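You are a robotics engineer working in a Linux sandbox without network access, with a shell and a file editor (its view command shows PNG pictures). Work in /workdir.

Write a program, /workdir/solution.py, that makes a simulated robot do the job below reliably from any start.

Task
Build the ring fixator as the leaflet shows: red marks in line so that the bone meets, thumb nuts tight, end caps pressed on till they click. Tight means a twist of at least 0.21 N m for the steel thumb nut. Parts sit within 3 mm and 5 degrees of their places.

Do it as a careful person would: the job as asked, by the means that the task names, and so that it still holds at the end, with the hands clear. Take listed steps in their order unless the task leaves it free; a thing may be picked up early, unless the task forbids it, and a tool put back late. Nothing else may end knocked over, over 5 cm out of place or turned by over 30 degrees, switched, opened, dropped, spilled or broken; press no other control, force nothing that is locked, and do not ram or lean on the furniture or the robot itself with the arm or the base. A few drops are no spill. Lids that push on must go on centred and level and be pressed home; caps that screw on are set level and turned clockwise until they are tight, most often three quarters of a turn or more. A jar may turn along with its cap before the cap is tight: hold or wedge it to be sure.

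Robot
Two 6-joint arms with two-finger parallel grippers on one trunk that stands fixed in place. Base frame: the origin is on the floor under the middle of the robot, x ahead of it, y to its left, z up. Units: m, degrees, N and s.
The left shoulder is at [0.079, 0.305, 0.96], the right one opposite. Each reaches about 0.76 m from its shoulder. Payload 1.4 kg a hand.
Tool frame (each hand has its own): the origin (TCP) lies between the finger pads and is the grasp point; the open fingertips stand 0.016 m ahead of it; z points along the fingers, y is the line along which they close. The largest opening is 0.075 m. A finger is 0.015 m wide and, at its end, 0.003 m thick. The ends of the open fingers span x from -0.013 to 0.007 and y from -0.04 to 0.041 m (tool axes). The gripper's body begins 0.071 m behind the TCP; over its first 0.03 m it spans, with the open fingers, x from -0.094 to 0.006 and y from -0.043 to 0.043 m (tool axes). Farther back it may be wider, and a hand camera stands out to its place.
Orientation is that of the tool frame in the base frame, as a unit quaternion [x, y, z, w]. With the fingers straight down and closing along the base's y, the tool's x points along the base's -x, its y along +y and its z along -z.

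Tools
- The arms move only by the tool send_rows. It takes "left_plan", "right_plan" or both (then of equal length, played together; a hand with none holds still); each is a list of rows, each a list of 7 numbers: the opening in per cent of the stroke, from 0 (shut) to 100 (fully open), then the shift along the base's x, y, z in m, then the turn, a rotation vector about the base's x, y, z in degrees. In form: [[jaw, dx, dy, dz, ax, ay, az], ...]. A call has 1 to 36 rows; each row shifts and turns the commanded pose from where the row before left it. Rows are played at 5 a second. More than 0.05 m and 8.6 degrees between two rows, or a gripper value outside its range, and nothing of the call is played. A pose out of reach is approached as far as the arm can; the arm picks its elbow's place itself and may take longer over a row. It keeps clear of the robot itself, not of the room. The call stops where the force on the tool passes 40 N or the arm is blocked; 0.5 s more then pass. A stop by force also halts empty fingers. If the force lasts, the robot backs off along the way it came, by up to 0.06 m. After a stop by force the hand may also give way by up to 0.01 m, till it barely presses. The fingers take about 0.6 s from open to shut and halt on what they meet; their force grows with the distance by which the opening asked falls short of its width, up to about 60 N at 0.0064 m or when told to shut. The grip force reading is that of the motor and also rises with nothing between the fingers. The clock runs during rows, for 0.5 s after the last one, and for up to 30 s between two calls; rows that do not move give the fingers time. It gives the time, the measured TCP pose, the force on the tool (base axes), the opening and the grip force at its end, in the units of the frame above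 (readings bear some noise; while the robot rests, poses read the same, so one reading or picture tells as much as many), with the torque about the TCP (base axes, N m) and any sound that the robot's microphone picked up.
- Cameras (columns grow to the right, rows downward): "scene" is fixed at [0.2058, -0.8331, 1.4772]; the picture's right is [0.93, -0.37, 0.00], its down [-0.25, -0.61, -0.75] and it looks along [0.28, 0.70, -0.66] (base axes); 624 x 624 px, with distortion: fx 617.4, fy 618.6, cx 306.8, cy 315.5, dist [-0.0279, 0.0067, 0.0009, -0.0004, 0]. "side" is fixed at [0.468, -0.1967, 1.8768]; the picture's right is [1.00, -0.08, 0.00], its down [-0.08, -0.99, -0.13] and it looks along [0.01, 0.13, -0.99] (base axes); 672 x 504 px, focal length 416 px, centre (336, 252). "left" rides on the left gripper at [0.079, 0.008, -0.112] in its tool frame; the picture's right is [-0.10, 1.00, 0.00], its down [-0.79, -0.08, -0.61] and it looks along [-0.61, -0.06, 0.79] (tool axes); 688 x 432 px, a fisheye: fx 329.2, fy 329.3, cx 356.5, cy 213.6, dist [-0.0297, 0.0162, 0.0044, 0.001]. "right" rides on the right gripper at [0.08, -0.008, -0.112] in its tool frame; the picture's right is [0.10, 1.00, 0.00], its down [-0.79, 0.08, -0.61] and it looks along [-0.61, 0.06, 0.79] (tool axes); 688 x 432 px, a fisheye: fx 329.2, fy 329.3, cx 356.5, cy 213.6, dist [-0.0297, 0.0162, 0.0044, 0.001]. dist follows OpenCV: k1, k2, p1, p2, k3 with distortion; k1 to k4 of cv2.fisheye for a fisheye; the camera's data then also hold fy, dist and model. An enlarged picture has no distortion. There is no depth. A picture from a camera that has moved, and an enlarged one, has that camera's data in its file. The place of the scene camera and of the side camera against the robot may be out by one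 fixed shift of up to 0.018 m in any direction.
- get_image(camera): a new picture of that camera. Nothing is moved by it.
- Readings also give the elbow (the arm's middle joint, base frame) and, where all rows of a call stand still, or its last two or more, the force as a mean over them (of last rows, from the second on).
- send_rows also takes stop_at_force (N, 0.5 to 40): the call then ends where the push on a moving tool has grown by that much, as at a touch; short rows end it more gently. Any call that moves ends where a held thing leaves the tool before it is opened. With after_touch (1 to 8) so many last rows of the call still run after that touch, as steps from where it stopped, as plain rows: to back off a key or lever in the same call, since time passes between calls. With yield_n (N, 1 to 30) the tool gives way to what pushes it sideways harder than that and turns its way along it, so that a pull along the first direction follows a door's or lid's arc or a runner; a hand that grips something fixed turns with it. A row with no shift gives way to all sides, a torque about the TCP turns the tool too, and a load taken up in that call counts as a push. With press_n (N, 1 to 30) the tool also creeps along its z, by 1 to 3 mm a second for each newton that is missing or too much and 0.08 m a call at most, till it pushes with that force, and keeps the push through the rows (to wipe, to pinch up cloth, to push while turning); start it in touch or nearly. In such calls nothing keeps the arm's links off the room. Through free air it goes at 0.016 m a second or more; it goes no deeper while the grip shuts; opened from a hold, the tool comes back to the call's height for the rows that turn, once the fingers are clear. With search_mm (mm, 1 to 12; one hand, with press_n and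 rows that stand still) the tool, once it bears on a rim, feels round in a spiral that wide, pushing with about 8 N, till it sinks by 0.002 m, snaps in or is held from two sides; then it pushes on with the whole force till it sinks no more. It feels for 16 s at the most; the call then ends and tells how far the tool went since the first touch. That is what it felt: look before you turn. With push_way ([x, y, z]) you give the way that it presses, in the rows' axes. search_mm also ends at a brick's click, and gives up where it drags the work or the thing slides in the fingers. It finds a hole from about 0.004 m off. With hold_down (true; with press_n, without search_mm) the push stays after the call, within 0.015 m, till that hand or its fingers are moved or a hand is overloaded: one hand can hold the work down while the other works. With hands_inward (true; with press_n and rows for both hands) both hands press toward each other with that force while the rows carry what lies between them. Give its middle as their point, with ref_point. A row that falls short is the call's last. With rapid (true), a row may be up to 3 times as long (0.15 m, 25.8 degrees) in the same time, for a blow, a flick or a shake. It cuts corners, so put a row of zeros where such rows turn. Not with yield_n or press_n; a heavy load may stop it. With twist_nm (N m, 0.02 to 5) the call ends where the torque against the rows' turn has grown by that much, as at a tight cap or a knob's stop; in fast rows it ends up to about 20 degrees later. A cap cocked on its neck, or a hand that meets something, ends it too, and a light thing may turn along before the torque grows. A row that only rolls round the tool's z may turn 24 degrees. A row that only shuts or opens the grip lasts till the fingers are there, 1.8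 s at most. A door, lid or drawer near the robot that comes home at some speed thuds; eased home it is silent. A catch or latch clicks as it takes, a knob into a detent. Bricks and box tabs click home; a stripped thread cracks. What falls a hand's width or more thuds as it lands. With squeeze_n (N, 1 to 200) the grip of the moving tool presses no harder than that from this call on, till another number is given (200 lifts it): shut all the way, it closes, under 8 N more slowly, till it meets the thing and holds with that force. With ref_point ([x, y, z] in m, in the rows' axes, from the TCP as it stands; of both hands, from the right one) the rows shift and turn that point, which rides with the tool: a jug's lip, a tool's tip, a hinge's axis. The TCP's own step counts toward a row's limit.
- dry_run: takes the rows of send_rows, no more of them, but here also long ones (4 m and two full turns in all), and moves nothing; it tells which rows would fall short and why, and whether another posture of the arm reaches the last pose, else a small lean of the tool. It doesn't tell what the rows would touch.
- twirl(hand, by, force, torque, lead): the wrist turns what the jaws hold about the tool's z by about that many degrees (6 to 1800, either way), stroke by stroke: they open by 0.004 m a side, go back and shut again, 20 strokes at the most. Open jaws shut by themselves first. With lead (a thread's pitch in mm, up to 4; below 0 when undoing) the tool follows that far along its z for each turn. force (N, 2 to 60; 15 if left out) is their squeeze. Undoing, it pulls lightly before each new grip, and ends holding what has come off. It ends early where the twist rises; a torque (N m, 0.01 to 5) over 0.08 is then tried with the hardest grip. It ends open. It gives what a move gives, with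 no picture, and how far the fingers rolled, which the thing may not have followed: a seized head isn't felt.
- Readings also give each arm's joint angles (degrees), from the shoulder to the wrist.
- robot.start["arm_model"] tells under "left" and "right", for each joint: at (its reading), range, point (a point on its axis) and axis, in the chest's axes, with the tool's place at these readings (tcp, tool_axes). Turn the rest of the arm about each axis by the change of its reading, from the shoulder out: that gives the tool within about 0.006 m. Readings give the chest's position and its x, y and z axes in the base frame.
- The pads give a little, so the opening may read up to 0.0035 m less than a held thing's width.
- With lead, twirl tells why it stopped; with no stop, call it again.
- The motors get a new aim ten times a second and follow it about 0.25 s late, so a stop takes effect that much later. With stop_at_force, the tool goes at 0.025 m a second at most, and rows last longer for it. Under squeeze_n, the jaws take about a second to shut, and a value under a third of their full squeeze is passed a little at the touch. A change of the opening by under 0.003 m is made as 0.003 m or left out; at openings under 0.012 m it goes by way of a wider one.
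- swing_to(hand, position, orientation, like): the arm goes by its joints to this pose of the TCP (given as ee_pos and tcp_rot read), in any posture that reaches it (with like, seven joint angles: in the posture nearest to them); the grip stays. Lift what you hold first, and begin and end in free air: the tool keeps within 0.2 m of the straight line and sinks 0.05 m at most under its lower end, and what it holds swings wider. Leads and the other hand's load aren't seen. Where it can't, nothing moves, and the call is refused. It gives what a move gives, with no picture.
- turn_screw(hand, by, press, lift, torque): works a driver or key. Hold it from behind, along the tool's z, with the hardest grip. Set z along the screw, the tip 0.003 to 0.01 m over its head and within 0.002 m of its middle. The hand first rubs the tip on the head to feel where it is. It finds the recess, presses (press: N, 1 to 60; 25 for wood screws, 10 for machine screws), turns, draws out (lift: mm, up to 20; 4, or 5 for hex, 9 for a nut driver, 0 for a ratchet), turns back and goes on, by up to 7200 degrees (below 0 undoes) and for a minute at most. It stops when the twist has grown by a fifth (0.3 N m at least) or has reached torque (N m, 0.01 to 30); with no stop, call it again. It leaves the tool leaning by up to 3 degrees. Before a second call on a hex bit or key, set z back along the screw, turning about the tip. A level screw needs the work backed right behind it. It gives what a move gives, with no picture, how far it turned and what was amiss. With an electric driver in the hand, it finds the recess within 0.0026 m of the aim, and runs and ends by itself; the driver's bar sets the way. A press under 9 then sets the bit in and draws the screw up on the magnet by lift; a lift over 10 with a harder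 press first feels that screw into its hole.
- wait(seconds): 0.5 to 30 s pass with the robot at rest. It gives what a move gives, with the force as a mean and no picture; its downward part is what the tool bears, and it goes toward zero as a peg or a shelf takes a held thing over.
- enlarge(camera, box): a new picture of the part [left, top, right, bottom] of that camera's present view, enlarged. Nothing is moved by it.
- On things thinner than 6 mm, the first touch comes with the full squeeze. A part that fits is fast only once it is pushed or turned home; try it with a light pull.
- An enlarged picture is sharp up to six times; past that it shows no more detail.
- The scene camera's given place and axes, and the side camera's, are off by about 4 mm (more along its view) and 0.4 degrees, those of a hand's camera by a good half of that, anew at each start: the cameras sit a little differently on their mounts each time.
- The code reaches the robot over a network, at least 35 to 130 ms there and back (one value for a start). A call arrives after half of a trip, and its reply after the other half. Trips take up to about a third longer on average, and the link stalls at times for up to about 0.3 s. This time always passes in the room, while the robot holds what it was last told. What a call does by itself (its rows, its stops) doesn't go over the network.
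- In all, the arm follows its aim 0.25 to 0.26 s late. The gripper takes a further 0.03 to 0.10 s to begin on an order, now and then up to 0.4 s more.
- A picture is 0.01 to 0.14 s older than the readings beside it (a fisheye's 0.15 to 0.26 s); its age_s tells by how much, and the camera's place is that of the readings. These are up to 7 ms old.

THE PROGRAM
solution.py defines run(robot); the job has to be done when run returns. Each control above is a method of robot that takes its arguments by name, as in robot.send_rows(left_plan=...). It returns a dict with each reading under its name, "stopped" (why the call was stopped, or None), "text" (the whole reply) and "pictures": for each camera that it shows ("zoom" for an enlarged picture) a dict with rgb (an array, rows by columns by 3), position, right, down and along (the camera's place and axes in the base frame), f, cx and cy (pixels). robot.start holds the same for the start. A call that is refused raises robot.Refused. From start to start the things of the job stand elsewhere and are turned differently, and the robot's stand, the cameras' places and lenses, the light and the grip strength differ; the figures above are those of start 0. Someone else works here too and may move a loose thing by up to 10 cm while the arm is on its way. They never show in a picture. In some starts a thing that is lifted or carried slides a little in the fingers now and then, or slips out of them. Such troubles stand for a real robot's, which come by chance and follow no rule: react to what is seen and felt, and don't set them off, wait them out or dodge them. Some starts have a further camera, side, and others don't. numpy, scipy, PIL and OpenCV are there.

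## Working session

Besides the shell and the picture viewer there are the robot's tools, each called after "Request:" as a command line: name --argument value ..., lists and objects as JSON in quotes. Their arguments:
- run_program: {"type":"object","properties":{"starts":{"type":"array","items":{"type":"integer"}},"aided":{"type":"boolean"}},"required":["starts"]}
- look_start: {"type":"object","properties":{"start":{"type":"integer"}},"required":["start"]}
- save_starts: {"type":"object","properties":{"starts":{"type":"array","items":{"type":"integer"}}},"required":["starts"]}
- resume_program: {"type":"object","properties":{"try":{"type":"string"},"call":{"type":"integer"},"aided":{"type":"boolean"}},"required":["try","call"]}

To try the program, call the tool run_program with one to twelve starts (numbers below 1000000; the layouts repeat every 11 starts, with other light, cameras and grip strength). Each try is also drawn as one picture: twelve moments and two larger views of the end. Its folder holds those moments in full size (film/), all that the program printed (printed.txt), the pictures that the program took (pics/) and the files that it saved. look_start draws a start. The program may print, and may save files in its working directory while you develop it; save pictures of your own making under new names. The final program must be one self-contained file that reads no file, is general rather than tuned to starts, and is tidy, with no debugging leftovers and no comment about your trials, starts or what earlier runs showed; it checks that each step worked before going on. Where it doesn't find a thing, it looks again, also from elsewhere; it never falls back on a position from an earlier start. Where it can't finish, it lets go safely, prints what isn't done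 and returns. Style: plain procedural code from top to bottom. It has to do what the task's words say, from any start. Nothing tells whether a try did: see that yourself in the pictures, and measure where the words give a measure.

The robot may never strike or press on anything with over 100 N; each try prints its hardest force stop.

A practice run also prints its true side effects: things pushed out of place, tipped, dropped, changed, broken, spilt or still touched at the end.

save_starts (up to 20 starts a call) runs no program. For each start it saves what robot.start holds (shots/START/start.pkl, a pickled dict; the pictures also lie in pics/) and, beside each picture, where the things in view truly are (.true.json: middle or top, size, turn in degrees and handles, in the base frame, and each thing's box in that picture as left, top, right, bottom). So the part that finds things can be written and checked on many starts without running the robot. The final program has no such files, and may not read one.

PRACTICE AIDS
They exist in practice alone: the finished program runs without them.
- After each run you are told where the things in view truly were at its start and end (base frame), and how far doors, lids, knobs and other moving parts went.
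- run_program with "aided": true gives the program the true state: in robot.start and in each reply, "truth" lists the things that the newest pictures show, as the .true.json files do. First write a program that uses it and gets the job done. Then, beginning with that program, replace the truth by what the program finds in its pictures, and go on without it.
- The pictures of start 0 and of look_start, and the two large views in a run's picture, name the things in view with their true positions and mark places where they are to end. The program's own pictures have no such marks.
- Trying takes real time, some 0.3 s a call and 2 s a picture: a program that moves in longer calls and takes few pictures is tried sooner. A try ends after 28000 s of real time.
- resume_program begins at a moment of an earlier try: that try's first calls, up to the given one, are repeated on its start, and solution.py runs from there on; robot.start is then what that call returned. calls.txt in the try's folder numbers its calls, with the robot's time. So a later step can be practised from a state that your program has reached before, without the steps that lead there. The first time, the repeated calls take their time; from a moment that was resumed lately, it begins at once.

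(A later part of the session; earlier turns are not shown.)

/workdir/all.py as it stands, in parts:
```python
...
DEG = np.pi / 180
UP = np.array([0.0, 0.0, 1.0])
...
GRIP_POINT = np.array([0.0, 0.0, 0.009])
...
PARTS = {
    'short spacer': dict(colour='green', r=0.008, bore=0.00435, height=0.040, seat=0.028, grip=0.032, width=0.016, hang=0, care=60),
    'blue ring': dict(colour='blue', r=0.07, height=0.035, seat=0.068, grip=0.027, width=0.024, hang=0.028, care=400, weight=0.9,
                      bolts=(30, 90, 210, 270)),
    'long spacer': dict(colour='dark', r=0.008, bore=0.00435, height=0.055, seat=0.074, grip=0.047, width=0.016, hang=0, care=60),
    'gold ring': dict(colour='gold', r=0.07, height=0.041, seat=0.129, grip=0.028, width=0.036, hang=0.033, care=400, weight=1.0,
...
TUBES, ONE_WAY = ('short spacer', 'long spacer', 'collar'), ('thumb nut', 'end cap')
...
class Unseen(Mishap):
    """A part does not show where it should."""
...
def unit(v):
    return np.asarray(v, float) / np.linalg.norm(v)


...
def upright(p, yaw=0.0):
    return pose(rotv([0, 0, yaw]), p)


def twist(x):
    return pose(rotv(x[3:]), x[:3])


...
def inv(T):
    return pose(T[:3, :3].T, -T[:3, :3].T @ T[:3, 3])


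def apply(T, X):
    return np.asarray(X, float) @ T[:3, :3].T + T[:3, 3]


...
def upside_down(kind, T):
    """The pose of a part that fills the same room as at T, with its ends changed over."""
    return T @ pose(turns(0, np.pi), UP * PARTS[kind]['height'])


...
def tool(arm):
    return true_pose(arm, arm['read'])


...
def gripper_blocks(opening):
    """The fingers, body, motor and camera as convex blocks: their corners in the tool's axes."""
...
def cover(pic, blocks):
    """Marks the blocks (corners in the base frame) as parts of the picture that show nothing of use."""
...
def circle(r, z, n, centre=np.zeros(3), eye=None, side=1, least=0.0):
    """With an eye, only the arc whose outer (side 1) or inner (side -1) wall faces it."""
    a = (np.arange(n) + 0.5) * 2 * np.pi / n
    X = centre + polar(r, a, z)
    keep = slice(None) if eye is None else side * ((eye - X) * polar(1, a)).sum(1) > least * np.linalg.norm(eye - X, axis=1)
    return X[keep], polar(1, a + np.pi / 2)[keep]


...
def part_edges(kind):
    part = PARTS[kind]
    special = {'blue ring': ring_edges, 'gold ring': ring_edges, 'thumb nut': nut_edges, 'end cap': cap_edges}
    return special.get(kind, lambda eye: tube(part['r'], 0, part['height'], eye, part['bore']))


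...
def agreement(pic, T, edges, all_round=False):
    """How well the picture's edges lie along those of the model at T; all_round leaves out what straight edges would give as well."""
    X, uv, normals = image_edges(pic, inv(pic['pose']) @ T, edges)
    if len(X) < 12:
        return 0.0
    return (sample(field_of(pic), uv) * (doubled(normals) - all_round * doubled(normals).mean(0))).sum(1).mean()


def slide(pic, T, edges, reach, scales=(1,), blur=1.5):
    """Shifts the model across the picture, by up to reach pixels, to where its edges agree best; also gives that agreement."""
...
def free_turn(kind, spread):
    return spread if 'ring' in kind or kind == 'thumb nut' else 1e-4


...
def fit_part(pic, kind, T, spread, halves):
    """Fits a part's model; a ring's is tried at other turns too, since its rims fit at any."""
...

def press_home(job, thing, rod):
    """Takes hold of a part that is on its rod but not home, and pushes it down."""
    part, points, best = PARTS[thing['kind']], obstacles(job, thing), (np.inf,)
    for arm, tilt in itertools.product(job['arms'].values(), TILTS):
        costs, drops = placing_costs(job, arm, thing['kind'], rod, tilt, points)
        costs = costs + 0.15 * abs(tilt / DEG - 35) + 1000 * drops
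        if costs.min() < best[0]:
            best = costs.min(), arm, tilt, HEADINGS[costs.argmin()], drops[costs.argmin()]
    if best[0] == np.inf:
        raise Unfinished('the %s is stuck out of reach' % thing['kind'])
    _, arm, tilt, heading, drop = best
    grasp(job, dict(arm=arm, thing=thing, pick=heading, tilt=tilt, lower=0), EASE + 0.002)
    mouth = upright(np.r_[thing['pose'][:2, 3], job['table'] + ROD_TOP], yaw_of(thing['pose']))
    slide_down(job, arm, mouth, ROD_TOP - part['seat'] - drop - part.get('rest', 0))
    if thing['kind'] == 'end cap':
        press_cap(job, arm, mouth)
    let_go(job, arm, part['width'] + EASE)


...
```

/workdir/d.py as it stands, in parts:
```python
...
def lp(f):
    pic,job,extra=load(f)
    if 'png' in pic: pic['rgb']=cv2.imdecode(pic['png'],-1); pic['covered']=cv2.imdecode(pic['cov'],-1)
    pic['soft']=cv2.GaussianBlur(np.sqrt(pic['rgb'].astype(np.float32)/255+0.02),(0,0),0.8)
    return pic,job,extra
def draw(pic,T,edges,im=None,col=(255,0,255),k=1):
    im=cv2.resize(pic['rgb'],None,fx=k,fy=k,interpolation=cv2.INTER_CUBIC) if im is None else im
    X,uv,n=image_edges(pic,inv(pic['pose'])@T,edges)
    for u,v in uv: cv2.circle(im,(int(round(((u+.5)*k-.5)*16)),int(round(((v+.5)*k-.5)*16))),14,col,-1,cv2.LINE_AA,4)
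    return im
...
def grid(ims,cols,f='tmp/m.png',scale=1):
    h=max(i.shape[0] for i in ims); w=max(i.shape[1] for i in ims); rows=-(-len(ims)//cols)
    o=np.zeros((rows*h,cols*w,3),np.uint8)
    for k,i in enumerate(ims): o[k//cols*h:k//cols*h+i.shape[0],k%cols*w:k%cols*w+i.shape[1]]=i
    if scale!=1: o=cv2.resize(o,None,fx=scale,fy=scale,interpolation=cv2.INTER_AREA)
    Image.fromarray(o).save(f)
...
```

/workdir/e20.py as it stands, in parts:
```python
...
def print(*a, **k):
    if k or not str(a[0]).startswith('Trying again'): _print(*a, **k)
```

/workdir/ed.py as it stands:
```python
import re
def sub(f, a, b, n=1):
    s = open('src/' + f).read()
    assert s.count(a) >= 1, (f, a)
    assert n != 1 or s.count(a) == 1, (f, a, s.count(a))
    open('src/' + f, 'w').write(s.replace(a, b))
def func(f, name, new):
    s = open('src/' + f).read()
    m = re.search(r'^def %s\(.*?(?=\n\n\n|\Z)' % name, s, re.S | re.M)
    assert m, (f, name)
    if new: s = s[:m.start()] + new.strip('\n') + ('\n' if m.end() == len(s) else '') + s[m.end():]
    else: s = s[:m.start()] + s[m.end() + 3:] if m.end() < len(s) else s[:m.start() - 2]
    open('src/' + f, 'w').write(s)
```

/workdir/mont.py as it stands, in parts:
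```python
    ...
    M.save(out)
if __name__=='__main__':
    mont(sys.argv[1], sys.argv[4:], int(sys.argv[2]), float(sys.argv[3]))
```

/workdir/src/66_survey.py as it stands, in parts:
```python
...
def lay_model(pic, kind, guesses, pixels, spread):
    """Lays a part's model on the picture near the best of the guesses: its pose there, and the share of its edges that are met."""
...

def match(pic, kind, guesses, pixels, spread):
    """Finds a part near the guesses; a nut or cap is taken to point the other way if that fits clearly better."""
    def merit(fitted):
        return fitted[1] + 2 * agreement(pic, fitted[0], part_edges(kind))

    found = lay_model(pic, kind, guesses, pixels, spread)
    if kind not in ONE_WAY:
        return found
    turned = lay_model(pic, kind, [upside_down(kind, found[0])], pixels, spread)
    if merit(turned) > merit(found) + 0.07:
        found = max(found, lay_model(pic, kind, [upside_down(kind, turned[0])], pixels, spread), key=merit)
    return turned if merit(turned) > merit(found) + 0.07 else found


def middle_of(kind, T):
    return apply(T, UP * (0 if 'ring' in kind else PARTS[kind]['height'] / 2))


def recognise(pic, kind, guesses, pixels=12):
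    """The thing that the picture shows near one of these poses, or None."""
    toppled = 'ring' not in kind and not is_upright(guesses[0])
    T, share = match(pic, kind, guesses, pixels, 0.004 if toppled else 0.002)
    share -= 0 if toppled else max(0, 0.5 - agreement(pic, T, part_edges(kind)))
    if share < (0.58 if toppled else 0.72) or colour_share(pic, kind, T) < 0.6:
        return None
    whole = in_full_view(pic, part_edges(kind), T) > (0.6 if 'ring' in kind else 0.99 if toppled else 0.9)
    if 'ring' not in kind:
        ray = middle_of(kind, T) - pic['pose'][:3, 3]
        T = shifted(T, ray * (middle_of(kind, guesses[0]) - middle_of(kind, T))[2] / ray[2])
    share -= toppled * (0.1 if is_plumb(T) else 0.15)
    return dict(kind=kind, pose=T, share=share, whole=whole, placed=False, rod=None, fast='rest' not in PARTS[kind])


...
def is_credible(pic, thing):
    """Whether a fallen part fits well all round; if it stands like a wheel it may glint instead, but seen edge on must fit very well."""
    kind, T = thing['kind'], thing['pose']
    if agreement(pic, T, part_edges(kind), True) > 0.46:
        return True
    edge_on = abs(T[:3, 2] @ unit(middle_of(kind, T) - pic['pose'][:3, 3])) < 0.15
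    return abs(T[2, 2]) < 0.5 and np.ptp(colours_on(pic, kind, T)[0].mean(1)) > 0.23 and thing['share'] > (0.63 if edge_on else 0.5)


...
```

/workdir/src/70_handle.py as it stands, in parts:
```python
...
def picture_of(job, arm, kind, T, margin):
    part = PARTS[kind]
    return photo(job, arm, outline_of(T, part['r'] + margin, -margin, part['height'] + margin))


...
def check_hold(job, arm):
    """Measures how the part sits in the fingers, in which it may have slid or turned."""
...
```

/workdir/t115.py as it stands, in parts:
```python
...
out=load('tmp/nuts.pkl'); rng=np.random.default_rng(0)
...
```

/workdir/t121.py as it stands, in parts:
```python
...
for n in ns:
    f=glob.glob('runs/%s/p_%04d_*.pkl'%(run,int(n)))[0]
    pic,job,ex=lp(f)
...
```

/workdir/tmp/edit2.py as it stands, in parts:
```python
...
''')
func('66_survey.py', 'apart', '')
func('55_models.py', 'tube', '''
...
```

View /workdir/tmp/m.png

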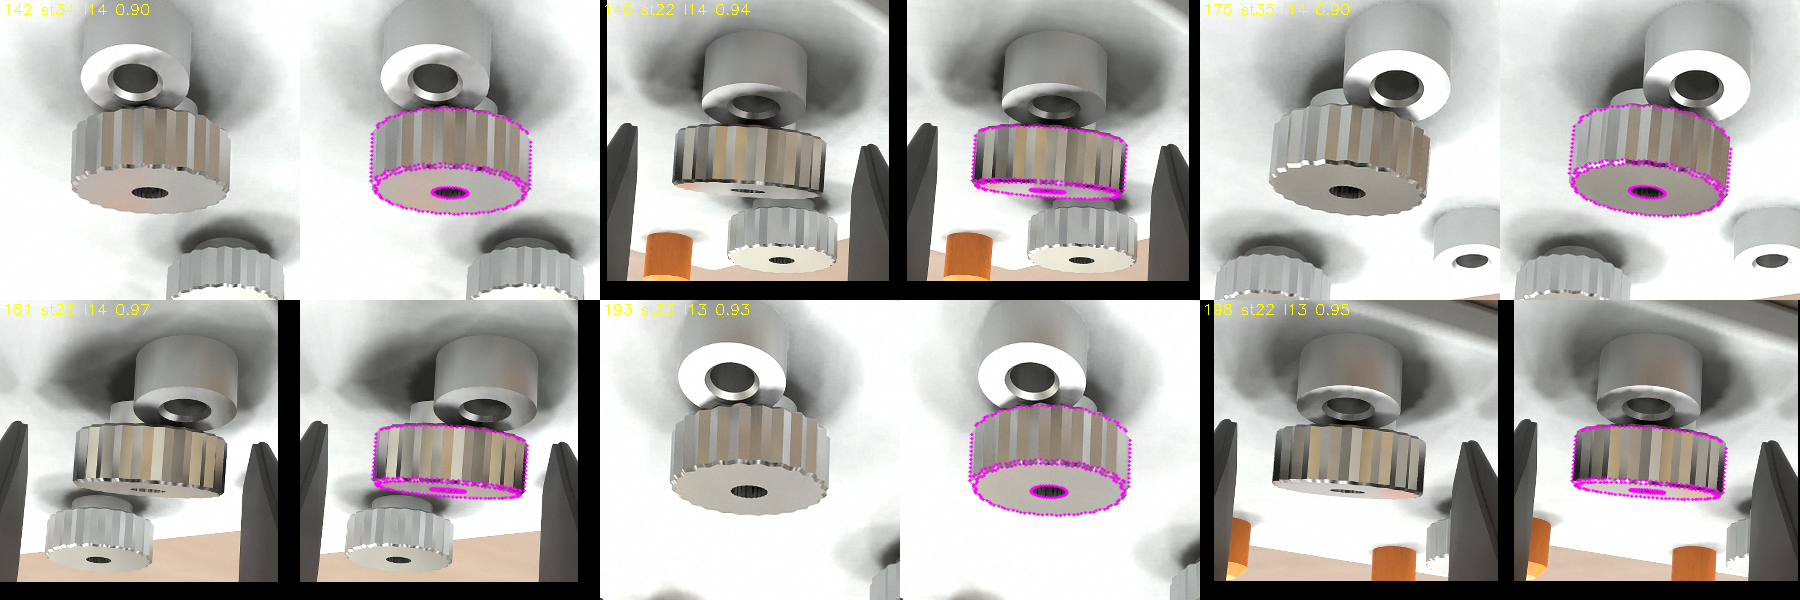

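```bash
cd /workdir && python3 - <<'E'
from ed import *
func('66_survey.py','match','''def match(pic, kind, guesses, pixels, spread):
    """Finds a part near the guesses; a cap, or a nut that is not seen end on, is taken to point the other way if that fits clearly better."""
    def merit(fitted):
        return fitted[1] + 2 * agreement(pic, fitted[0], part_edges(kind))

    found = lay_model(pic, kind, guesses, pixels, spread)
    if kind not in ONE_WAY or kind == 'thumb nut' and facing(pic, kind, found[0]) > 0.97:
        return found
    turned = lay_model(pic, kind, [upside_down(kind, found[0])], pixels, spread)
    if merit(turned) > merit(found) + 0.07:
        found = max(found, lay_model(pic, kind, [upside_down(kind, turned[0])], pixels, spread), key=merit)
    return turned if merit(turned) > merit(found) + 0.07 else found
''')
sub('66_survey.py','''def recognise(pic''','''def facing(pic, kind, T):
    """One if the picture shows a part at T along its axis, zero if across it."""
    return abs(T[:3, 2] @ unit(middle_of(kind, T) - pic['pose'][:3, 3]))


def recognise(pic''')
sub('66_survey.py',"""    edge_on = abs(T[:3, 2] @ unit(middle_of(kind, T) - pic['pose'][:3, 3])) < 0.15
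""","""    edge_on = facing(pic, kind, T) < 0.15
""")
E
awk -F'[][ ]' '$2>=330 && $2<=385' runs/044_start132/trace.txt | grep -v surveyed | cut -c1-170 | head -60; echo; grep -n -B6 -A3 "way_to_clear None" runs/044_start130/trace.txt | grep -v surveyed | cut -c1-190 | head -40
```

```text
[331 751s]  picked F [-1.5  0.3 -0.8] Tq [-0.02  0.01 -0.04] op 14.6
[331 751s] >> set_down
[333 758s]  hold 0.99 [-0.1 -0.1 -0.2] mm [ 0.1 -0.9 -0. ] deg op 14.6
[335 763s]  unsettled [0.6 2.3 4.7] [ 0.11  0.93 -0.15 -0.06 -0.02 -0.06]
[338 767s]  slid [-0.9 -1.8 -1.4] of 4.0 F [-1.7 -2.4  6.4] Tq [ 0.    0.05 -0.01] op 14.6
[341 771s] pick collar left [0.3968 0.1143 0.7482] tilt/pick/place/drop/cost [ 60.  60. -54.   1.  -1.]
[344 784s]  locate 0.96 [1.1 2.4 1.9] colour 0.92
[348 790s]  locate 0.96 [-0.1 -0.1 -0.5] colour 0.83
[350 793s]  picked F [-0.4 -0.2  0. ] Tq [0.02 0.   0.03] op 14.5
[350 793s] READY collar real 1375
[352 799s]  hold 0.81 [-3.1  2.5 -7.6] mm [ 0.1  0.1 -0. ] deg op 14.5
[356 805s]  hold 0.68 [-13.   -1.2   2.6] mm [-4.9 -0.  -0. ] deg op 14.5
[357 805s]  frame 0.39 None
[359 808s]  hold 0.63 [ 7.2 -0.9  0.1] mm [8.3 0.5 0.1] deg op 14.5
[360 808s]  frame 0.33 None
[362 811s]  hold 0.64 [ 5.3 -1.4  1.3] mm [3.2 0.1 0. ] deg op 14.5
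[363 811s]  frame 0.36 None
[366 816s]  hold 0.67 [-5.3  2.2 -8.8] mm [ 1.6  0.3 -0. ] deg op 14.5
[367 816s]  frame 0.3 None
[367 816s] !! Mishap in line_up: the collar cannot be brought over its place
[367 816s] >> recover
[367 816s] >> empty_hands
[370 820s] >> look_again
[372 823s] spot [0.3968 0.1143 0.7611] []
[372 823s] fallen collar []
[374 831s] spot [0.3968 0.1143 0.7611] [('long spacer', 0.92)]
[374 831s] fallen collar []
[376 842s] spot [0.3968 0.1143 0.7611] []
[376 842s] fallen collar []
[378 850s] spot [0.3968 0.1143 0.7611] []
[378 850s] fallen collar []
[380 859s] spot [0.42   0.0998 0.7611] []
[380 859s] fallen collar []
[382 867s] spot [0.6    0.0998 0.7611] []
[382 867s] fallen collar []
[384 876s] spot [0.6    0.2998 0.7611] [('short spacer', 0.98), ('long spacer', 0.98), ('short spacer', 0.94), ('short spacer', 0.93), ('long spacer', 0.91)]
[384 876s] fallen collar []

179-[329 734s]  picked F [ 1.3 -0.1  0.2] Tq [-0.01  0.   -0.04] op 15.6
180-[329 734s] >> set_down
181-[331 738s]  hold 1.0 [-0.8  0.2  2.4] mm [-0.7 -0.   0. ] deg op 15.6
182-[333 743s]  unsettled [ 0.6 -1.8 -0.5] [-0.01  0.25 -0.15 -0.08 -0.04 -0.05]
183-[337 749s]  slid [0.2 1.  1.8] of 4.0 F [-2.3  0.1  7.8] Tq [-0.06 -0.02  0.02] op 15.6
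184-[340 753s] >> way_to_stand None
185:[340 753s] >> way_to_clear None
186-[343 767s] spot [0.38  0.36  0.758] [('long spacer', 0.91), ('long spacer', 0.84)]
187-[345 772s] spot [0.38  0.18  0.758] []
188-[347 777s] spot [0.38  0.    0.758] []
189-[350 788s] spot [ 0.38  -0.18   0.758] []
190-[352 792s] spot [ 0.38  -0.36   0.758] [('end cap', 0.96), ('collar', 0.82), ('collar', 0.81)]
191-[352 792s] >> way_to_stand None
192:[352 792s] >> way_to_clear None
193-[352 792s] !! Mishap in find_way: no hand can bring the end cap to its place
194-[352 792s] >> recover
195-[352 792s] >> empty_hands
196-[352 792s] >> look_again
197-[354 806s] spot [ 0.6282 -0.3427  0.758 ] [('thumb nut', 0.85), ('end cap', 0.72), ('end cap', 0.6)]
198-[356 812s] spot [ 0.6282 -0.3427  0.758 ] [('end cap', 0.95), ('end cap', 0.79)]
200-[356 812s] >> way_to_stand None
201:[356 812s] >> way_to_clear None
202-[359 831s] spot [0.38  0.36  0.758] [('long spacer', 0.92), ('long spacer', 0.83)]
203-[361 837s] spot [0.38  0.18  0.758] []
204-[363 842s] spot [0.38  0.    0.758] []
205-[366 853s] spot [ 0.38  -0.18   0.758] []
206-[368 858s] spot [ 0.38  -0.36   0.758] [('end cap', 0.96), ('collar', 0.83), ('collar', 0.82)]
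207-[368 858s] >> way_to_stand None
208:[368 858s] >> way_to_clear None
209-[368 858s] !! Mishap in find_way: no hand can bring the end cap to its place
210-[368 858s] >> recover
211-[368 858s] >> empty_hands
212-[368 858s] >> look_again
213-[370 871s] spot [ 0.6281 -0.342   0.758 ] [('thumb nut', 0.85), ('end cap', 0.79), ('end cap', 0.6)]
214-[372 877s] spot [ 0.6281 -0.342   0.758 ] [('end cap', 0.95), ('end cap', 0.74)]
216-[372 877s] >> way_to_stand None
217:[372 877s] >> way_to_clear None
218-[375 894s] spot [0.38  0.36  0.758] [('long spacer', 0.92), ('long spacer', 0.85)]
219-[377 900s] spot [0.38  0.18  0.758] []
220-[379 905s] spot [0.38  0.    0.758] []
```

```bash
cd /workdir && cat > t123.py <<'E'
from d import *
import sys
ims=[]
for a in sys.argv[1:]:
    run,n=a.split(':')
    f=glob.glob('runs/%s/p_%04d_*.pkl'%(run if '_' in run else '044_start'+run,int(n)))[0]
    pic,job,ex=lp(f); im=pic['rgb'].copy()
    if 'uv' in ex:
        for u,v in ex['uv']: cv2.circle(im,(int(u),int(v)),1,(255,0,255),-1)
    k=480/max(im.shape[:2]); im=cv2.resize(im,None,fx=k,fy=k,interpolation=cv2.INTER_AREA)[::-1,::-1].copy()
    cv2.putText(im,a,(2,14),0,0.5,(255,255,0),1); ims.append(im)
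grid(ims,4)
E
python3 t123.py 132:348 132:352 132:356 132:357 130:354 130:356 130:331 130:352; cat src/40_move.py | sed -n 1,148p
```

```text
# ---------------------------------------------------------------- moving

def play(job, arm, poses, **options):
    """Sends the hand through these poses (as they are to read), one to a row; rows count in steps of 0.1 mm and 0.01 degrees."""
    rows, aims, job['busy'] = [], [arm['aim']], arm
    for T in poses:
        shift, turn = T[:3, 3] - aims[-1][:3, 3], logr(T[:3, :3] @ aims[-1][:3, :3].T) / DEG
        n = 1 + int(max(np.linalg.norm(shift) / 0.048, np.linalg.norm(turn) / 8.4))
        shift, turn = (shift / n).round(4), (turn / n).round(2)
        for _ in range(n):
            rows.append(np.r_[np.clip(100 * arm['jaw'] / STROKE, 0, 100), shift, turn].tolist())
            aims.append(pose(rotv(turn * DEG) @ aims[-1][:3, :3], aims[-1][:3, 3] + shift))
    lag = arm['read'][:3, 3] - arm['aim'][:3, 3]
    for T in poses[:-1]:
        if np.linalg.norm(T[:3, 3] - poses[-1][:3, 3]) > 0.008:
            follow_slack(arm, shifted(T, lag))
    for i in range(0, len(rows), 36):
        reply = take_readings(job, job['robot'].send_rows(**{arm['hand'] + '_plan': rows[i:i + 36]}, **options))
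        stopped = reply['stopped'] or any('out of reach' in key for key in reply) and 'out of reach'
        arm.update(aim=aims[:i + 37][-1], heard=arm['heard'] + str(reply.get('heard', '')))
        if stopped:
            arm.update(aim=arm['read'], rests=0)
        if arm['load'] is not None and arm['opening'] < PARTS[arm['load']['kind']]['width'] / 3:
            arm.update(held=None, load=None)
            raise Mishap('the part has slipped out of the fingers')
        if stopped:
            raise Mishap('the %s arm was stopped (%s)' % (arm['hand'], stopped))


def between(A, B, k):
    return pose(rotv(k * logr(B[:3, :3] @ A[:3, :3].T)) @ A[:3, :3], A[:3, 3] + k * (B[:3, 3] - A[:3, 3]))


def paced(path, step):
    """The path cut into rows of at most that length, gentler at both ends."""
    gaps = [max(np.linalg.norm(B[:3, 3] - A[:3, 3]) / step, np.linalg.norm(logr(B[:3, :3] @ A[:3, :3].T)) / (7.5 * DEG), 1e-6)
            for A, B in zip(path, path[1:])]
    along = np.r_[0, np.cumsum(gaps)]
    sizes = np.ones(1) if along[-1] < 0.5 else np.r_[0.5, np.ones(int(np.ceil(max(along[-1] - 1, 0)))), 0.5]
    marks = np.interp(np.cumsum(sizes) / sizes.sum() * along[-1], along, np.arange(len(path)))
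    return [between(path[i], path[i + 1], m - i) for m in marks for i in [min(int(m), len(path) - 2)]]


def working_point(arm):
    return GRIP_POINT if arm['held'] is None else arm['held'][:3, 3]


def jacobian(arm, q):
    """How the working point shifts, and how the tool turns, with each joint."""
    T, points, axes = chain(arm, q)
    return np.cross(axes, apply(T, working_point(arm)) - points).T, axes.T


def command(arm, T, force=np.zeros(3)):
    """What to ask for, so that the tool comes to the true pose T, or, held up there, pushes its load with that force."""
    q = ik(arm, read_for(arm, T))
    weight = 0 if arm['load'] is None else PARTS[arm['load']['kind']].get('weight', 0.1)
    return fk(arm, q + arm['trim'] + (force + weight * UP) @ jacobian(arm, q)[0] / STIFFNESS)


def glide(job, arm, T, step=0.02, rest=1):
    """Moves the tool straight to the true pose T."""
    goal = command(arm, T)
    play(job, arm, paced([arm['aim'], goal], step) + [goal] * rest)


def approach(job, arm, T):
    """Comes down to the true pose T, always from the same side, so that the joints' play and friction come out alike each time."""
    aside = np.cross(UP, unit((T[:3, 3] - arm['root']) * [1, 1, 0])) * arm['side']
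    goal = command(dict(arm, slack=arm['side']), T)
    steps = [shifted(goal, s * aside + z * UP) for s, z in ((0.0035, 0.008), (0.002, 0.006), (0.0007, 0.004), (0, 0.002), (0, 0))]
    play(job, arm, paced([arm['aim'], steps[0]], 0.012) + steps)


def settle(job, arm, T, across, along, tries=4):
    """Approaches T, and trims the command until the tool rests there, within these bounds sideways and in height."""
    for _ in range(tries):
        approach(job, arm, T)
        off = apply(T, working_point(arm)) - apply(tool(arm), working_point(arm))
        if np.hypot(*off[:2]) < across and abs(off[2]) < along:
            return True
        shifts, turning = jacobian(arm, ik(arm, arm['read']))
        J = np.vstack([shifts, 0.08 * turning])
        wanted = J @ arm['trim'] + 0.8 * np.r_[off, 0.08 * logr(T[:3, :3] @ tool(arm)[:3, :3].T)]
        arm['trim'] = lsq_linear(np.vstack([J, 0.02 * np.eye(6)]), np.r_[wanted, np.zeros(6)], (-TRIM_LIMIT, TRIM_LIMIT), 'bvls').x
    return False


def straddle(job, arm, T):
    """Lines the open fingers up over a part, and lowers them round it to the true pose T."""
    settle(job, arm, shifted(T, UP * 0.025), 0.002, 0.004, 3)
    settle(job, arm, T, 0.001, 0.001)
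    if np.linalg.norm(apply(T, GRIP_POINT) - apply(tool(arm), GRIP_POINT)) > 0.005:
        raise Mishap('the fingers do not get round the part')


def set_jaw(job, arm, width, rows=3, **options):
    arm['jaw'] = width
    play(job, arm, [arm['aim']] * rows, **options)


def reachable(arm, T):
    """The commanded pose T, drawn in as far as the arm needs."""
    inward = unit((arm['root'] - T[:3, 3]) * [1, 1, 0])
    for _ in range(80):
        q = ik(arm, T)
        if q[2] > JOINT_RANGE[0, 2] + 3 * DEG and q[3] < JOINT_RANGE[1, 3]:
            break
        T = shifted(T, 0.002 * inward)
    return fk(arm, np.clip(q, *JOINT_RANGE))


def headroom(job, arm, T):
    """How far the tool has to rise from T for the hand and its load to pass over the rods."""
    load = [] if arm['load'] is None else blocks_of(arm['load']['kind'], arm['held'])
    return max(0, job['table'] + ROD_TOP + 0.022 - apply(T, np.vstack(gripper_blocks(OPEN) + CAMERA_BLOCKS + load))[:, 2].min())


def go_over(job, arm, T, rest):
    """Takes the tool up, across and down to the true pose T."""
    goal = reachable(arm, command(arm, T))
    up, down = ([reachable(arm, shifted(P, UP * z)) for z in np.linspace(0, headroom(job, arm, true_pose(arm, P)), 7)]
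                for P in (arm['aim'], goal))
    qa, qb = ik(arm, up[-1]), ik(arm, down[-1])
    across = []
    for k in np.linspace(0, 1, 25):
        P = fk(arm, qa + k * (qb - qa))
        across.append(reachable(arm, shifted(P, UP * max(0, (1 - k) * up[-1][2, 3] + k * down[-1][2, 3] - P[2, 3]))))
    play(job, arm, paced([arm['aim']] + up[1:] + across + down[::-1], 0.035) + [goal] * rest)
    if rest and arm['load'] is None:
        # A stop leaves the commanded pose in doubt; it is where the free hand comes to rest on average.
        arm['rests'] += 1
        arm['aim'] = between(arm['aim'], arm['read'], 1 / arm['rests'])


def park(job, arm):
    heading = arm['side'] * 70 * DEG
    T = grip_pose(arm['root'] + polar(0.3, heading, 0.03), heading, 15 * DEG)
    if np.linalg.norm(tool(arm)[:3, 3] - T[:3, 3]) > 0.05:
        go_over(job, arm, T, 0)


def travel(job, arm, T, rest=2):
    """Goes over to T once the other arm is out of the way."""
    park(job, job['arms']['left' if arm['hand'] == 'right' else 'right'])
    go_over(job, arm, T, rest)
```

View /workdir/tmp/m.png

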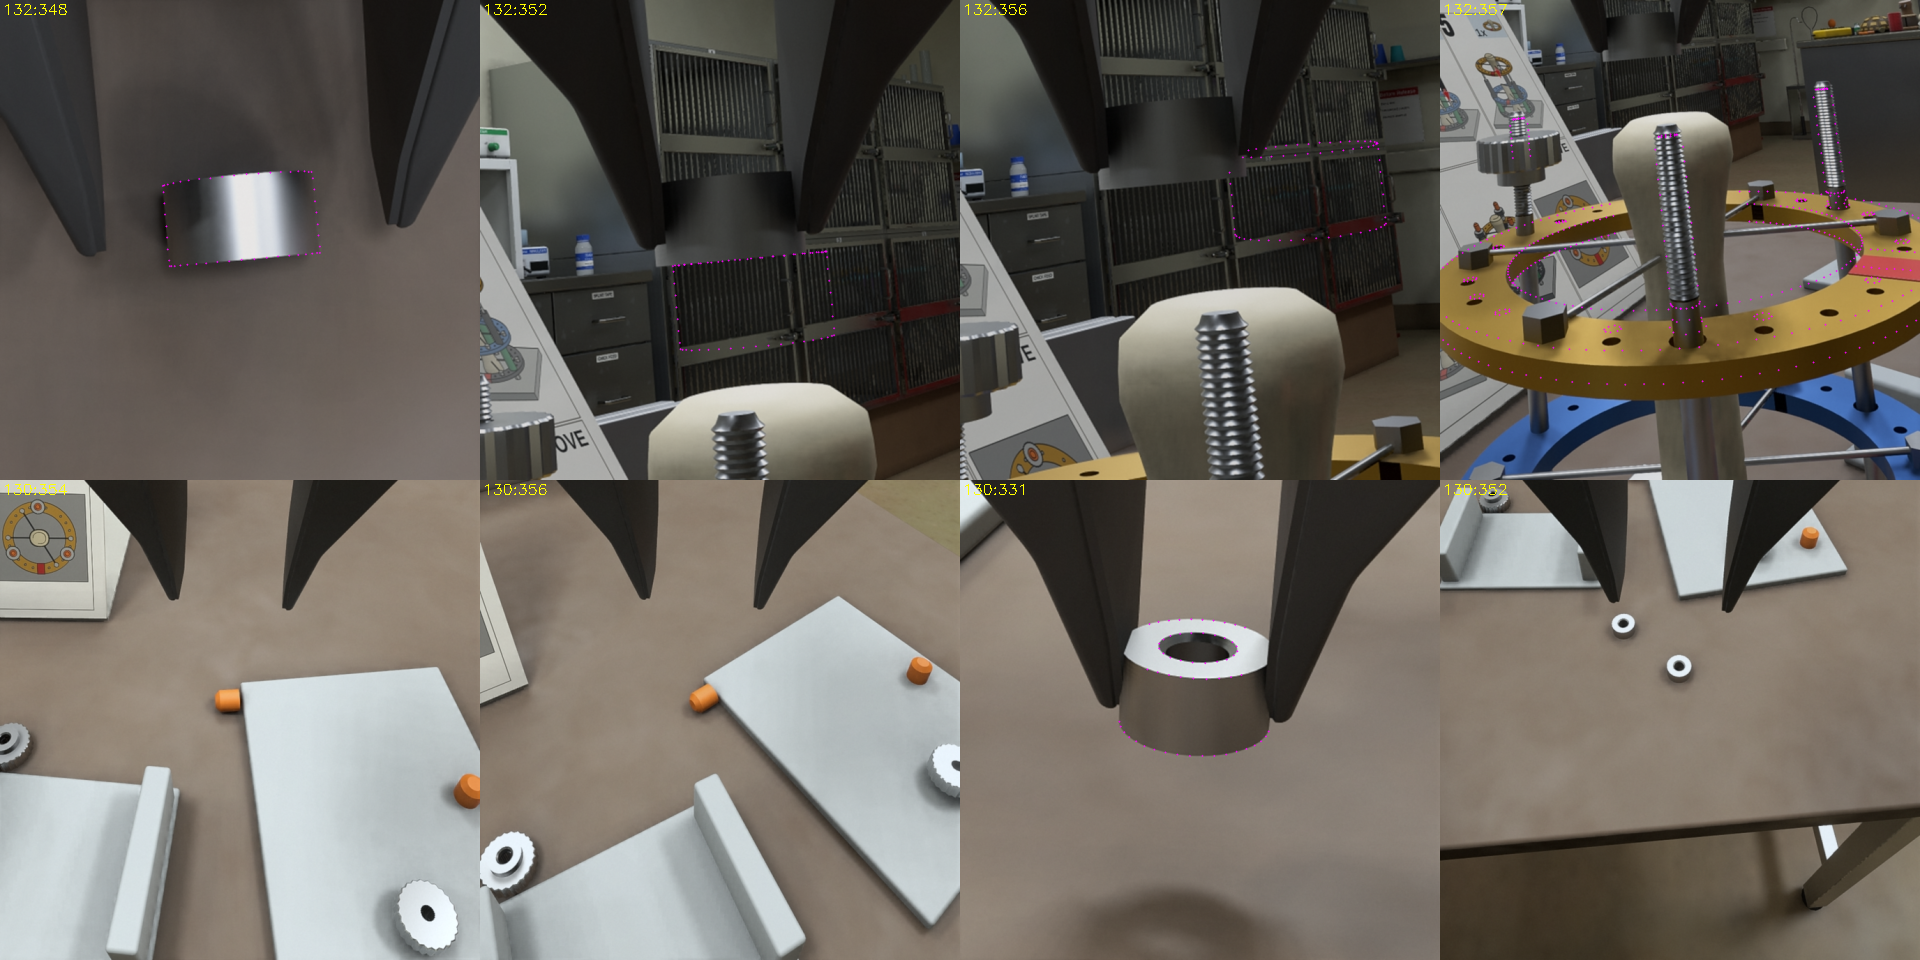

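```bash
cd /workdir && cat > t124.py <<'E'
import glob,re,numpy as np
rows=[]
for f in sorted(glob.glob('runs/0[234]*/trace.txt')):
    kind=None; first=True
    for l in open(f):
        m=re.search(r'\] pick (.*?) (left|right) .*cost \[ *(-?\d+)',l)
        if m: kind=m.group(1); tilt=int(m.group(3)); first=True
        m=re.search(r'\[(\d+) .*hold (\S+) \[(.*?)\] mm \[(.*?)\] deg op (\S+)',l)
        if m:
            d=np.array(m.group(3).split(),float); r=np.array(m.group(4).split(),float)
            rows.append((f[5:-10],int(m.group(1)),kind,tilt if kind else 0,first,float(m.group(2)),d,r)); first=False
print(len(rows))
for r in rows:
    if np.linalg.norm(r[6])>4.5 or r[5]<0.8: print(*r)
from collections import Counter
print(sorted(Counter((r[2],r[3]) for r in rows if r[4] and r[2]=='collar' and not r[0].startswith('044')).items()))
E
python3 t124.py | cut -c1-150 | tail -70
```

```text
029_start66 1186 end cap 35 True 0.7 [-0.5  2.2  0.8] [-0.3  0.5  0. ]
029_start66 1198 end cap 35 False 0.77 [ 0.  -0.1 -0.1] [ 0.2 -0.1 -0. ]
029_start66 1211 end cap 35 False 0.73 [ 0.2 -1.1 -0.8] [1.6 0.1 0. ]
029_start66 1231 end cap 35 False 0.77 [0. 0. 0.] [ 0.  -0.2 -0. ]
029_start66 1291 end cap 35 True 0.72 [-1.3 -0.8 -0.7] [-0.3 -0.1  0. ]
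029_start66 1303 end cap 35 False 0.71 [ 0.3  1.3 -0.9] [-1.8  0.5  0. ]
029_start66 1321 end cap 35 False 0.71 [-0.5 -1.7  1.1] [ 2.3 -0.3 -0. ]
029_start66 1333 end cap 35 False 0.74 [ 0.3  1.2 -0.9] [-1.8  0.6 -0. ]
030_start76 75 short spacer 35 True 0.75 [ 2.9  1.5 -5.6] [ 1.7 -1.6  0. ]
032_start79 75 short spacer 60 True 0.78 [-0.9  0.1  1.2] [ 0.1  0.  -0. ]
033_start81 338 long spacer 35 True 0.95 [ -0.2   1.9 -15.2] [3.4 1.  0. ]
033_start89 267 long spacer 35 False 0.79 [ 0.9 -0.2 -0.4] [ 0.1  0.1 -0. ]
033_start92 295 long spacer 40 True 0.79 [-0.2 -0.5 -0.4] [2.6 0.7 0. ]
033_start93 1271 end cap 80 True 0.65 [-0.   1.1  0.1] [15.2  1.7 -0. ]
033_start93 1289 end cap 60 True 0.76 [-0.1 -0.1 -0.4] [-0.1  0.9  0. ]
033_start93 1292 end cap 60 False 0.78 [ 0.  -0.1  0. ] [ 0.3 -0.   0. ]
033_start93 1303 end cap 60 False 0.66 [-0.1 -0.5 -0.3] [-1.9  1.7 -0.1]
033_start93 1308 end cap 60 False 0.81 [ 5.3 -2.3  2.9] [1.4 0.3 0. ]
033_start93 1311 end cap 60 False 0.87 [6.5 4.8 2.1] [ 0.8 -1.2  0. ]
033_start93 1314 end cap 60 False 0.77 [10.6 -2.7  2.7] [ 1.1 -0.7  0. ]
033_start93 1317 end cap 60 False 0.24 [0. 0. 0.] [0. 0. 0.]
034_start101 75 short spacer 60 True 0.78 [ 0.5  0.5 -0.2] [ 0.  -0.1  0. ]
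034_start101 78 short spacer 60 False 0.74 [-0.1  0.1  0.1] [-0.1 -0.1  0. ]
034_start101 293 long spacer 50 False 0.9 [-2.4  4.   1.9] [-0.4  0.1  0. ]
037_start98 625 thumb nut -135 True 0.77 [-2.1  0.4  0.7] [-0.3  0.  -0.5]
039_start107 736 thumb nut 50 True 0.47 [0. 0. 0.] [0. 0. 0.]
039_start111 75 short spacer 35 False 0.78 [ 0.1 -0.1 -0. ] [-0.2 -0.1  0. ]
039_start111 102 short spacer 35 False 0.76 [-0.  -0.1  0. ] [-0.1 -0.   0. ]
039_start111 182 long spacer 35 False 0.78 [-1.8  0.6  0.7] [ 2.   6.6 -0. ]
039_start111 186 long spacer 35 False 0.77 [ 2.  -0.7 -1.1] [-0.8 -2.2  0. ]
039_start111 218 long spacer 35 False 0.74 [ 0.9  0.4 -0.3] [ 0.1 -0.2 -0. ]
039_start111 248 long spacer 35 False 0.79 [ 0.5  0.1 -0.4] [-0.4  0.7 -0. ]
041_start105 630 thumb nut 35 True 0.74 [ 0.9  0.1 -0.1] [-0.1 -0.2 -0. ]
041_start105 634 thumb nut 35 False 0.71 [-0.   0.1  0. ] [ 0. -0. -0.]
041_start105 639 thumb nut 35 False 0.77 [ 0.  -0.1 -0. ] [-0.1 -0.  -0.1]
041_start105 643 thumb nut 35 False 0.76 [0.  0.1 0. ] [ 0.  -0.1  0. ]
041_start105 651 thumb nut 35 False 0.68 [-0.  -0.1 -0. ] [ 0.2  0.  -0.3]
041_start105 653 thumb nut 35 False 0.72 [0.  0.1 0. ] [-0.  -0.   0.1]
041_start105 656 thumb nut 35 False 0.66 [ 0.  -0.1 -0. ] [-0. -0. -0.]
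041_start106 933 thumb nut 55 True 0.65 [0.7 5.3 0.3] [-0.7  0.1  1.5]
041_start106 937 thumb nut 55 False 0.6 [0.2 0.  0.6] [-2.4  0.7  0.7]
041_start106 941 thumb nut 55 False 0.69 [-1.8 -2.5  8.9] [ 3.7 -1.1  0.4]
041_start106 946 thumb nut 55 False 0.58 [0.9 2.4 0.3] [-1.1  0.1 -0.4]
041_start106 951 thumb nut 55 False 0.69 [ 0.8  0.2 -9.3] [-1.9  0.7  0.4]
041_start106 959 thumb nut 55 False 0.94 [-1.5 -4.7 -0.6] [ 7.3 -2.2  1. ]
041_start107 184 blue ring 30 False 0.89 [-0.5 -0.2 -6.6] [-0.7  0.6  1.3]
041_start107 256 long spacer 35 True 0.87 [ 0.8 -1.5 -5.8] [-0.8 -1.1  0. ]
041_start109 652 thumb nut 65 True 0.57 [ 2.9  1.6 -8.7] [-3.2  3.2 -1.8]
041_start109 656 thumb nut 65 False 0.54 [0. 0. 0.] [0. 0. 0.]
041_start109 665 thumb nut 65 False 0.59 [-0.7 -4.6  8.2] [ 2.9 -3.6 -0. ]
041_start109 668 thumb nut 65 False 0.8 [-6.1 -0.3 -0.4] [ 1.6 -4.1 -6.2]
041_start110 438 collar 55 True 0.78 [-0.9  0.9  0.7] [-3.6 -1.7 -0. ]
041_start110 857 thumb nut 55 True 0.65 [ 2.1 -1.8 11.3] [-0.3  0.  -1.6]
041_start110 861 thumb nut 55 False 0.81 [-2.1  1.6 -9.5] [-0.2  0.1  1.3]
041_start110 866 thumb nut 55 False 0.79 [0.6 5.1 0.6] [-1.  -0.3  1.2]
041_start110 884 thumb nut 55 False 0.77 [0.  0.3 0.1] [-0.4  0.   0.3]
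041_start110 926 thumb nut 55 False 0.79 [-0. -0. -0.] [-0.  -0.1 -0.2]
041_start110 934 thumb nut 55 False 0.76 [ 0.1  0.6 -0.2] [ 1.   0.1 -0.7]
041_start110 945 thumb nut 55 False 0.79 [-0.7 -5.2 -0.3] [ 0.6 -0.1  0.4]
041_start110 983 thumb nut 55 True 0.49 [0. 0. 0.] [0. 0. 0.]
041_start111 99 short spacer 35 False 0.76 [ 0. -0. -0.] [-0.1 -0.   0. ]
041_start111 192 long spacer 35 False 0.78 [-0.4 -0.2 -0.1] [-1.4  3.2  0. ]
041_start111 221 long spacer 35 False 0.79 [ 0.5 -0.2 -0.1] [-0.1 -0.1 -0. ]
041_start111 410 collar 55 True 0.75 [1.1 1.6 1.7] [-2.2 -0.4 -0. ]
044_start132 352 collar 60 True 0.81 [-3.1  2.5 -7.6] [ 0.1  0.1 -0. ]
044_start132 356 collar 60 False 0.68 [-13.   -1.2   2.6] [-4.9 -0.  -0. ]
044_start132 359 collar 60 False 0.63 [ 7.2 -0.9  0.1] [8.3 0.5 0.1]
044_start132 362 collar 60 False 0.64 [ 5.3 -1.4  1.3] [3.2 0.1 0. ]
044_start132 366 collar 60 False 0.67 [-5.3  2.2 -8.8] [ 1.6  0.3 -0. ]
[(('collar', 25), 1), (('collar', 30), 5), (('collar', 35), 143), (('collar', 40), 25), (('collar', 45), 27), (('collar', 50), 18), (('collar', 55), 3
```

```bash
cd /workdir && cat > t125.py <<'E'
from d import *
import re,sys
def sequences():
    seqs=[]
    for f in sorted(glob.glob('runs/03[3-9]*/trace.txt')+glob.glob('runs/04*/trace.txt')):
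        cur=None
        for l in open(f):
            m=re.search(r'\] pick (.*?) (left|right) .*cost \[ *(-?\d+)',l)
            if m: cur=dict(run=f[:-10],kind=m.group(1),hand=m.group(2),tilt=int(m.group(3)),holds=[]); seqs.append(cur)
            if 'press_home' in l: cur=None
            m=re.search(r'\[(\d+) .*hold (\S+) \[(.*?)\] mm \[(.*?)\] deg op (\S+)',l)
            if m and cur: cur['holds'].append((int(m.group(1)),float(m.group(2)),np.array(m.group(3).split(),float),np.array(m.group(4).split(),float)))
    return [s for s in seqs if s['holds'] and os.path.exists('%s/p_%04d_hold.pkl'%(s['run'],s['holds'][0][0]))]
def replay(s,limit=4):
    global picture_of
    held=None; out=[]
    for n,share,d,r in s['holds'][:limit]:
        f='%s/p_%04d_hold.pkl'%(s['run'],n)
        if not os.path.exists(f): continue
        pic,job,ex=lp(f); arm=job['arms'][s['hand']]
        if arm['held'] is None: break
        old=arm['held']
        if held is None: held=old@inv(twist(np.r_[d/1000,r*DEG]))
        arm['held']=held; picture_of=lambda *a: pic
        t=time.time()
        try: check_hold(job,arm); ok=True
        except Unseen: ok=False
        out.append((n,ok,pic,held,arm['held'],old,time.time()-t)); held=arm['held']
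    return out
if __name__=='__main__':
    S=[s for s in sequences() if any(np.linalg.norm(h[2])>4.5 or h[1]<0.66 for h in s['holds'])]
    ims=[]
    for s in S:
        for n,ok,pic,a,b,old,t in replay(s,5):
            kind=s['kind']; mid=lambda H: apply(H,UP*PARTS[kind]['grip'])*1000
            print(s['run'][5:],n,kind,s['tilt'],ok,'prior',mid(a).round(1),'new',mid(b).round(1),'old',mid(old).round(1),'%.1fs'%t)
            if np.linalg.norm(mid(b)-mid(old))>2 or np.linalg.norm(mid(b)-mid(a))>3 or not ok:
                k=300/max(pic['rgb'].shape[:2])
                im=draw(pic,pic['tool']@b,part_edges(kind),k=k,col=(0,255,0) if ok else (255,0,0))[::-1,::-1].copy()
                cv2.putText(im,'%s %d'%(s['run'][5:],n),(2,14),0,0.5,(255,255,0),1); ims.append(im)
    grid(ims,7)
E
python3 - <<'E'
from ed import *
func('70_handle.py','check_hold','''def check_hold(job, arm):
    """Measures how the part sits in the fingers; it may have slid or turned between the pads, but cannot have gone through one."""
    kind, held = arm['load']['kind'], arm['held']
    pic, grip = picture_of(job, arm, kind, tool(arm) @ held, 0.009), UP * PARTS[kind]['grip']
    pic['covered'][:] = 0
    cover(pic, [apply(pic['tool'], b) for b in gripper_blocks(arm['opening'] - 0.003)[:-1]])
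    best, (rolls, enough) = (None, 0.55), (range(-9, 10, 3), 0.8) if 'ring' in kind else ([0], 0.88)
    for (pitch, roll), span in itertools.product(sorted(itertools.product(range(-16, 17, 4), rolls), key=np.linalg.norm), (0.09, 0.02)):
        T = pic['tool'] @ upright(GRIP_POINT) @ twist([0, 0, 0, 0, pitch * DEG, roll * DEG]) @ upright(-GRIP_POINT) @ held
        T, _ = slide(pic, T, part_edges(kind), int(pic['f'] * span), (0.98, 0.99, 1, 1.01, 1.02))
        T, share = fit_part(pic, kind, T, [0.002] * 3 + [0.03, 0.03, free_turn(kind, 0.05)], (8, 8, 5, 3, 2, 2))
        place = apply(inv(pic['tool']) @ T, grip)
        if abs(place[1]) < 0.004:
            far = max(0, np.linalg.norm(place - apply(held, grip)) - 0.003)
            best = max(best, (T, share - 0.004 * np.hypot(pitch, roll) - min(0.15, 50 * far)), key=lambda found: found[1])
            if share > enough:
                break
    if best[0] is None:
        raise Unseen('the %s does not show in the fingers' % kind)
    arm['held'] = inv(pic['tool']) @ best[0]
''')
E
time python3 t125.py
```

```text
Traceback (most recent call last):
  File "/workdir/t125.py", line 34, in <module>
    for n,ok,pic,a,b,old,t in replay(s,5):
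                              ~~~~~~^^^^^
  File "/workdir/t125.py", line 26, in replay
    try: check_hold(job,arm); ok=True
         ~~~~~~~~~~^^^^^^^^^
  File "all.py", line 1466, in check_hold
    pic, grip = picture_of(job, arm, kind, tool(arm) @ held, 0.009), UP * PARTS[kind]['grip']
                ~~~~~~~~~~^^^^^^^^^^^^^^^^^^^^^^^^^^^^^^^^^^^^^^^^^
  File "all.py", line 1439, in picture_of
    return photo(job, arm, outline_of(T, part['r'] + margin, -margin, part['height'] + margin))
  File "all.py", line 404, in photo
    reply = job['robot'].enlarge(camera=arm['hand'], box=[u - half, v - half, u + half, v + half])
            ~~~^^^^^^^^^
KeyError: 'robot'

real	0m0.557s
user	0m0.613s
sys	0m0.071s
```

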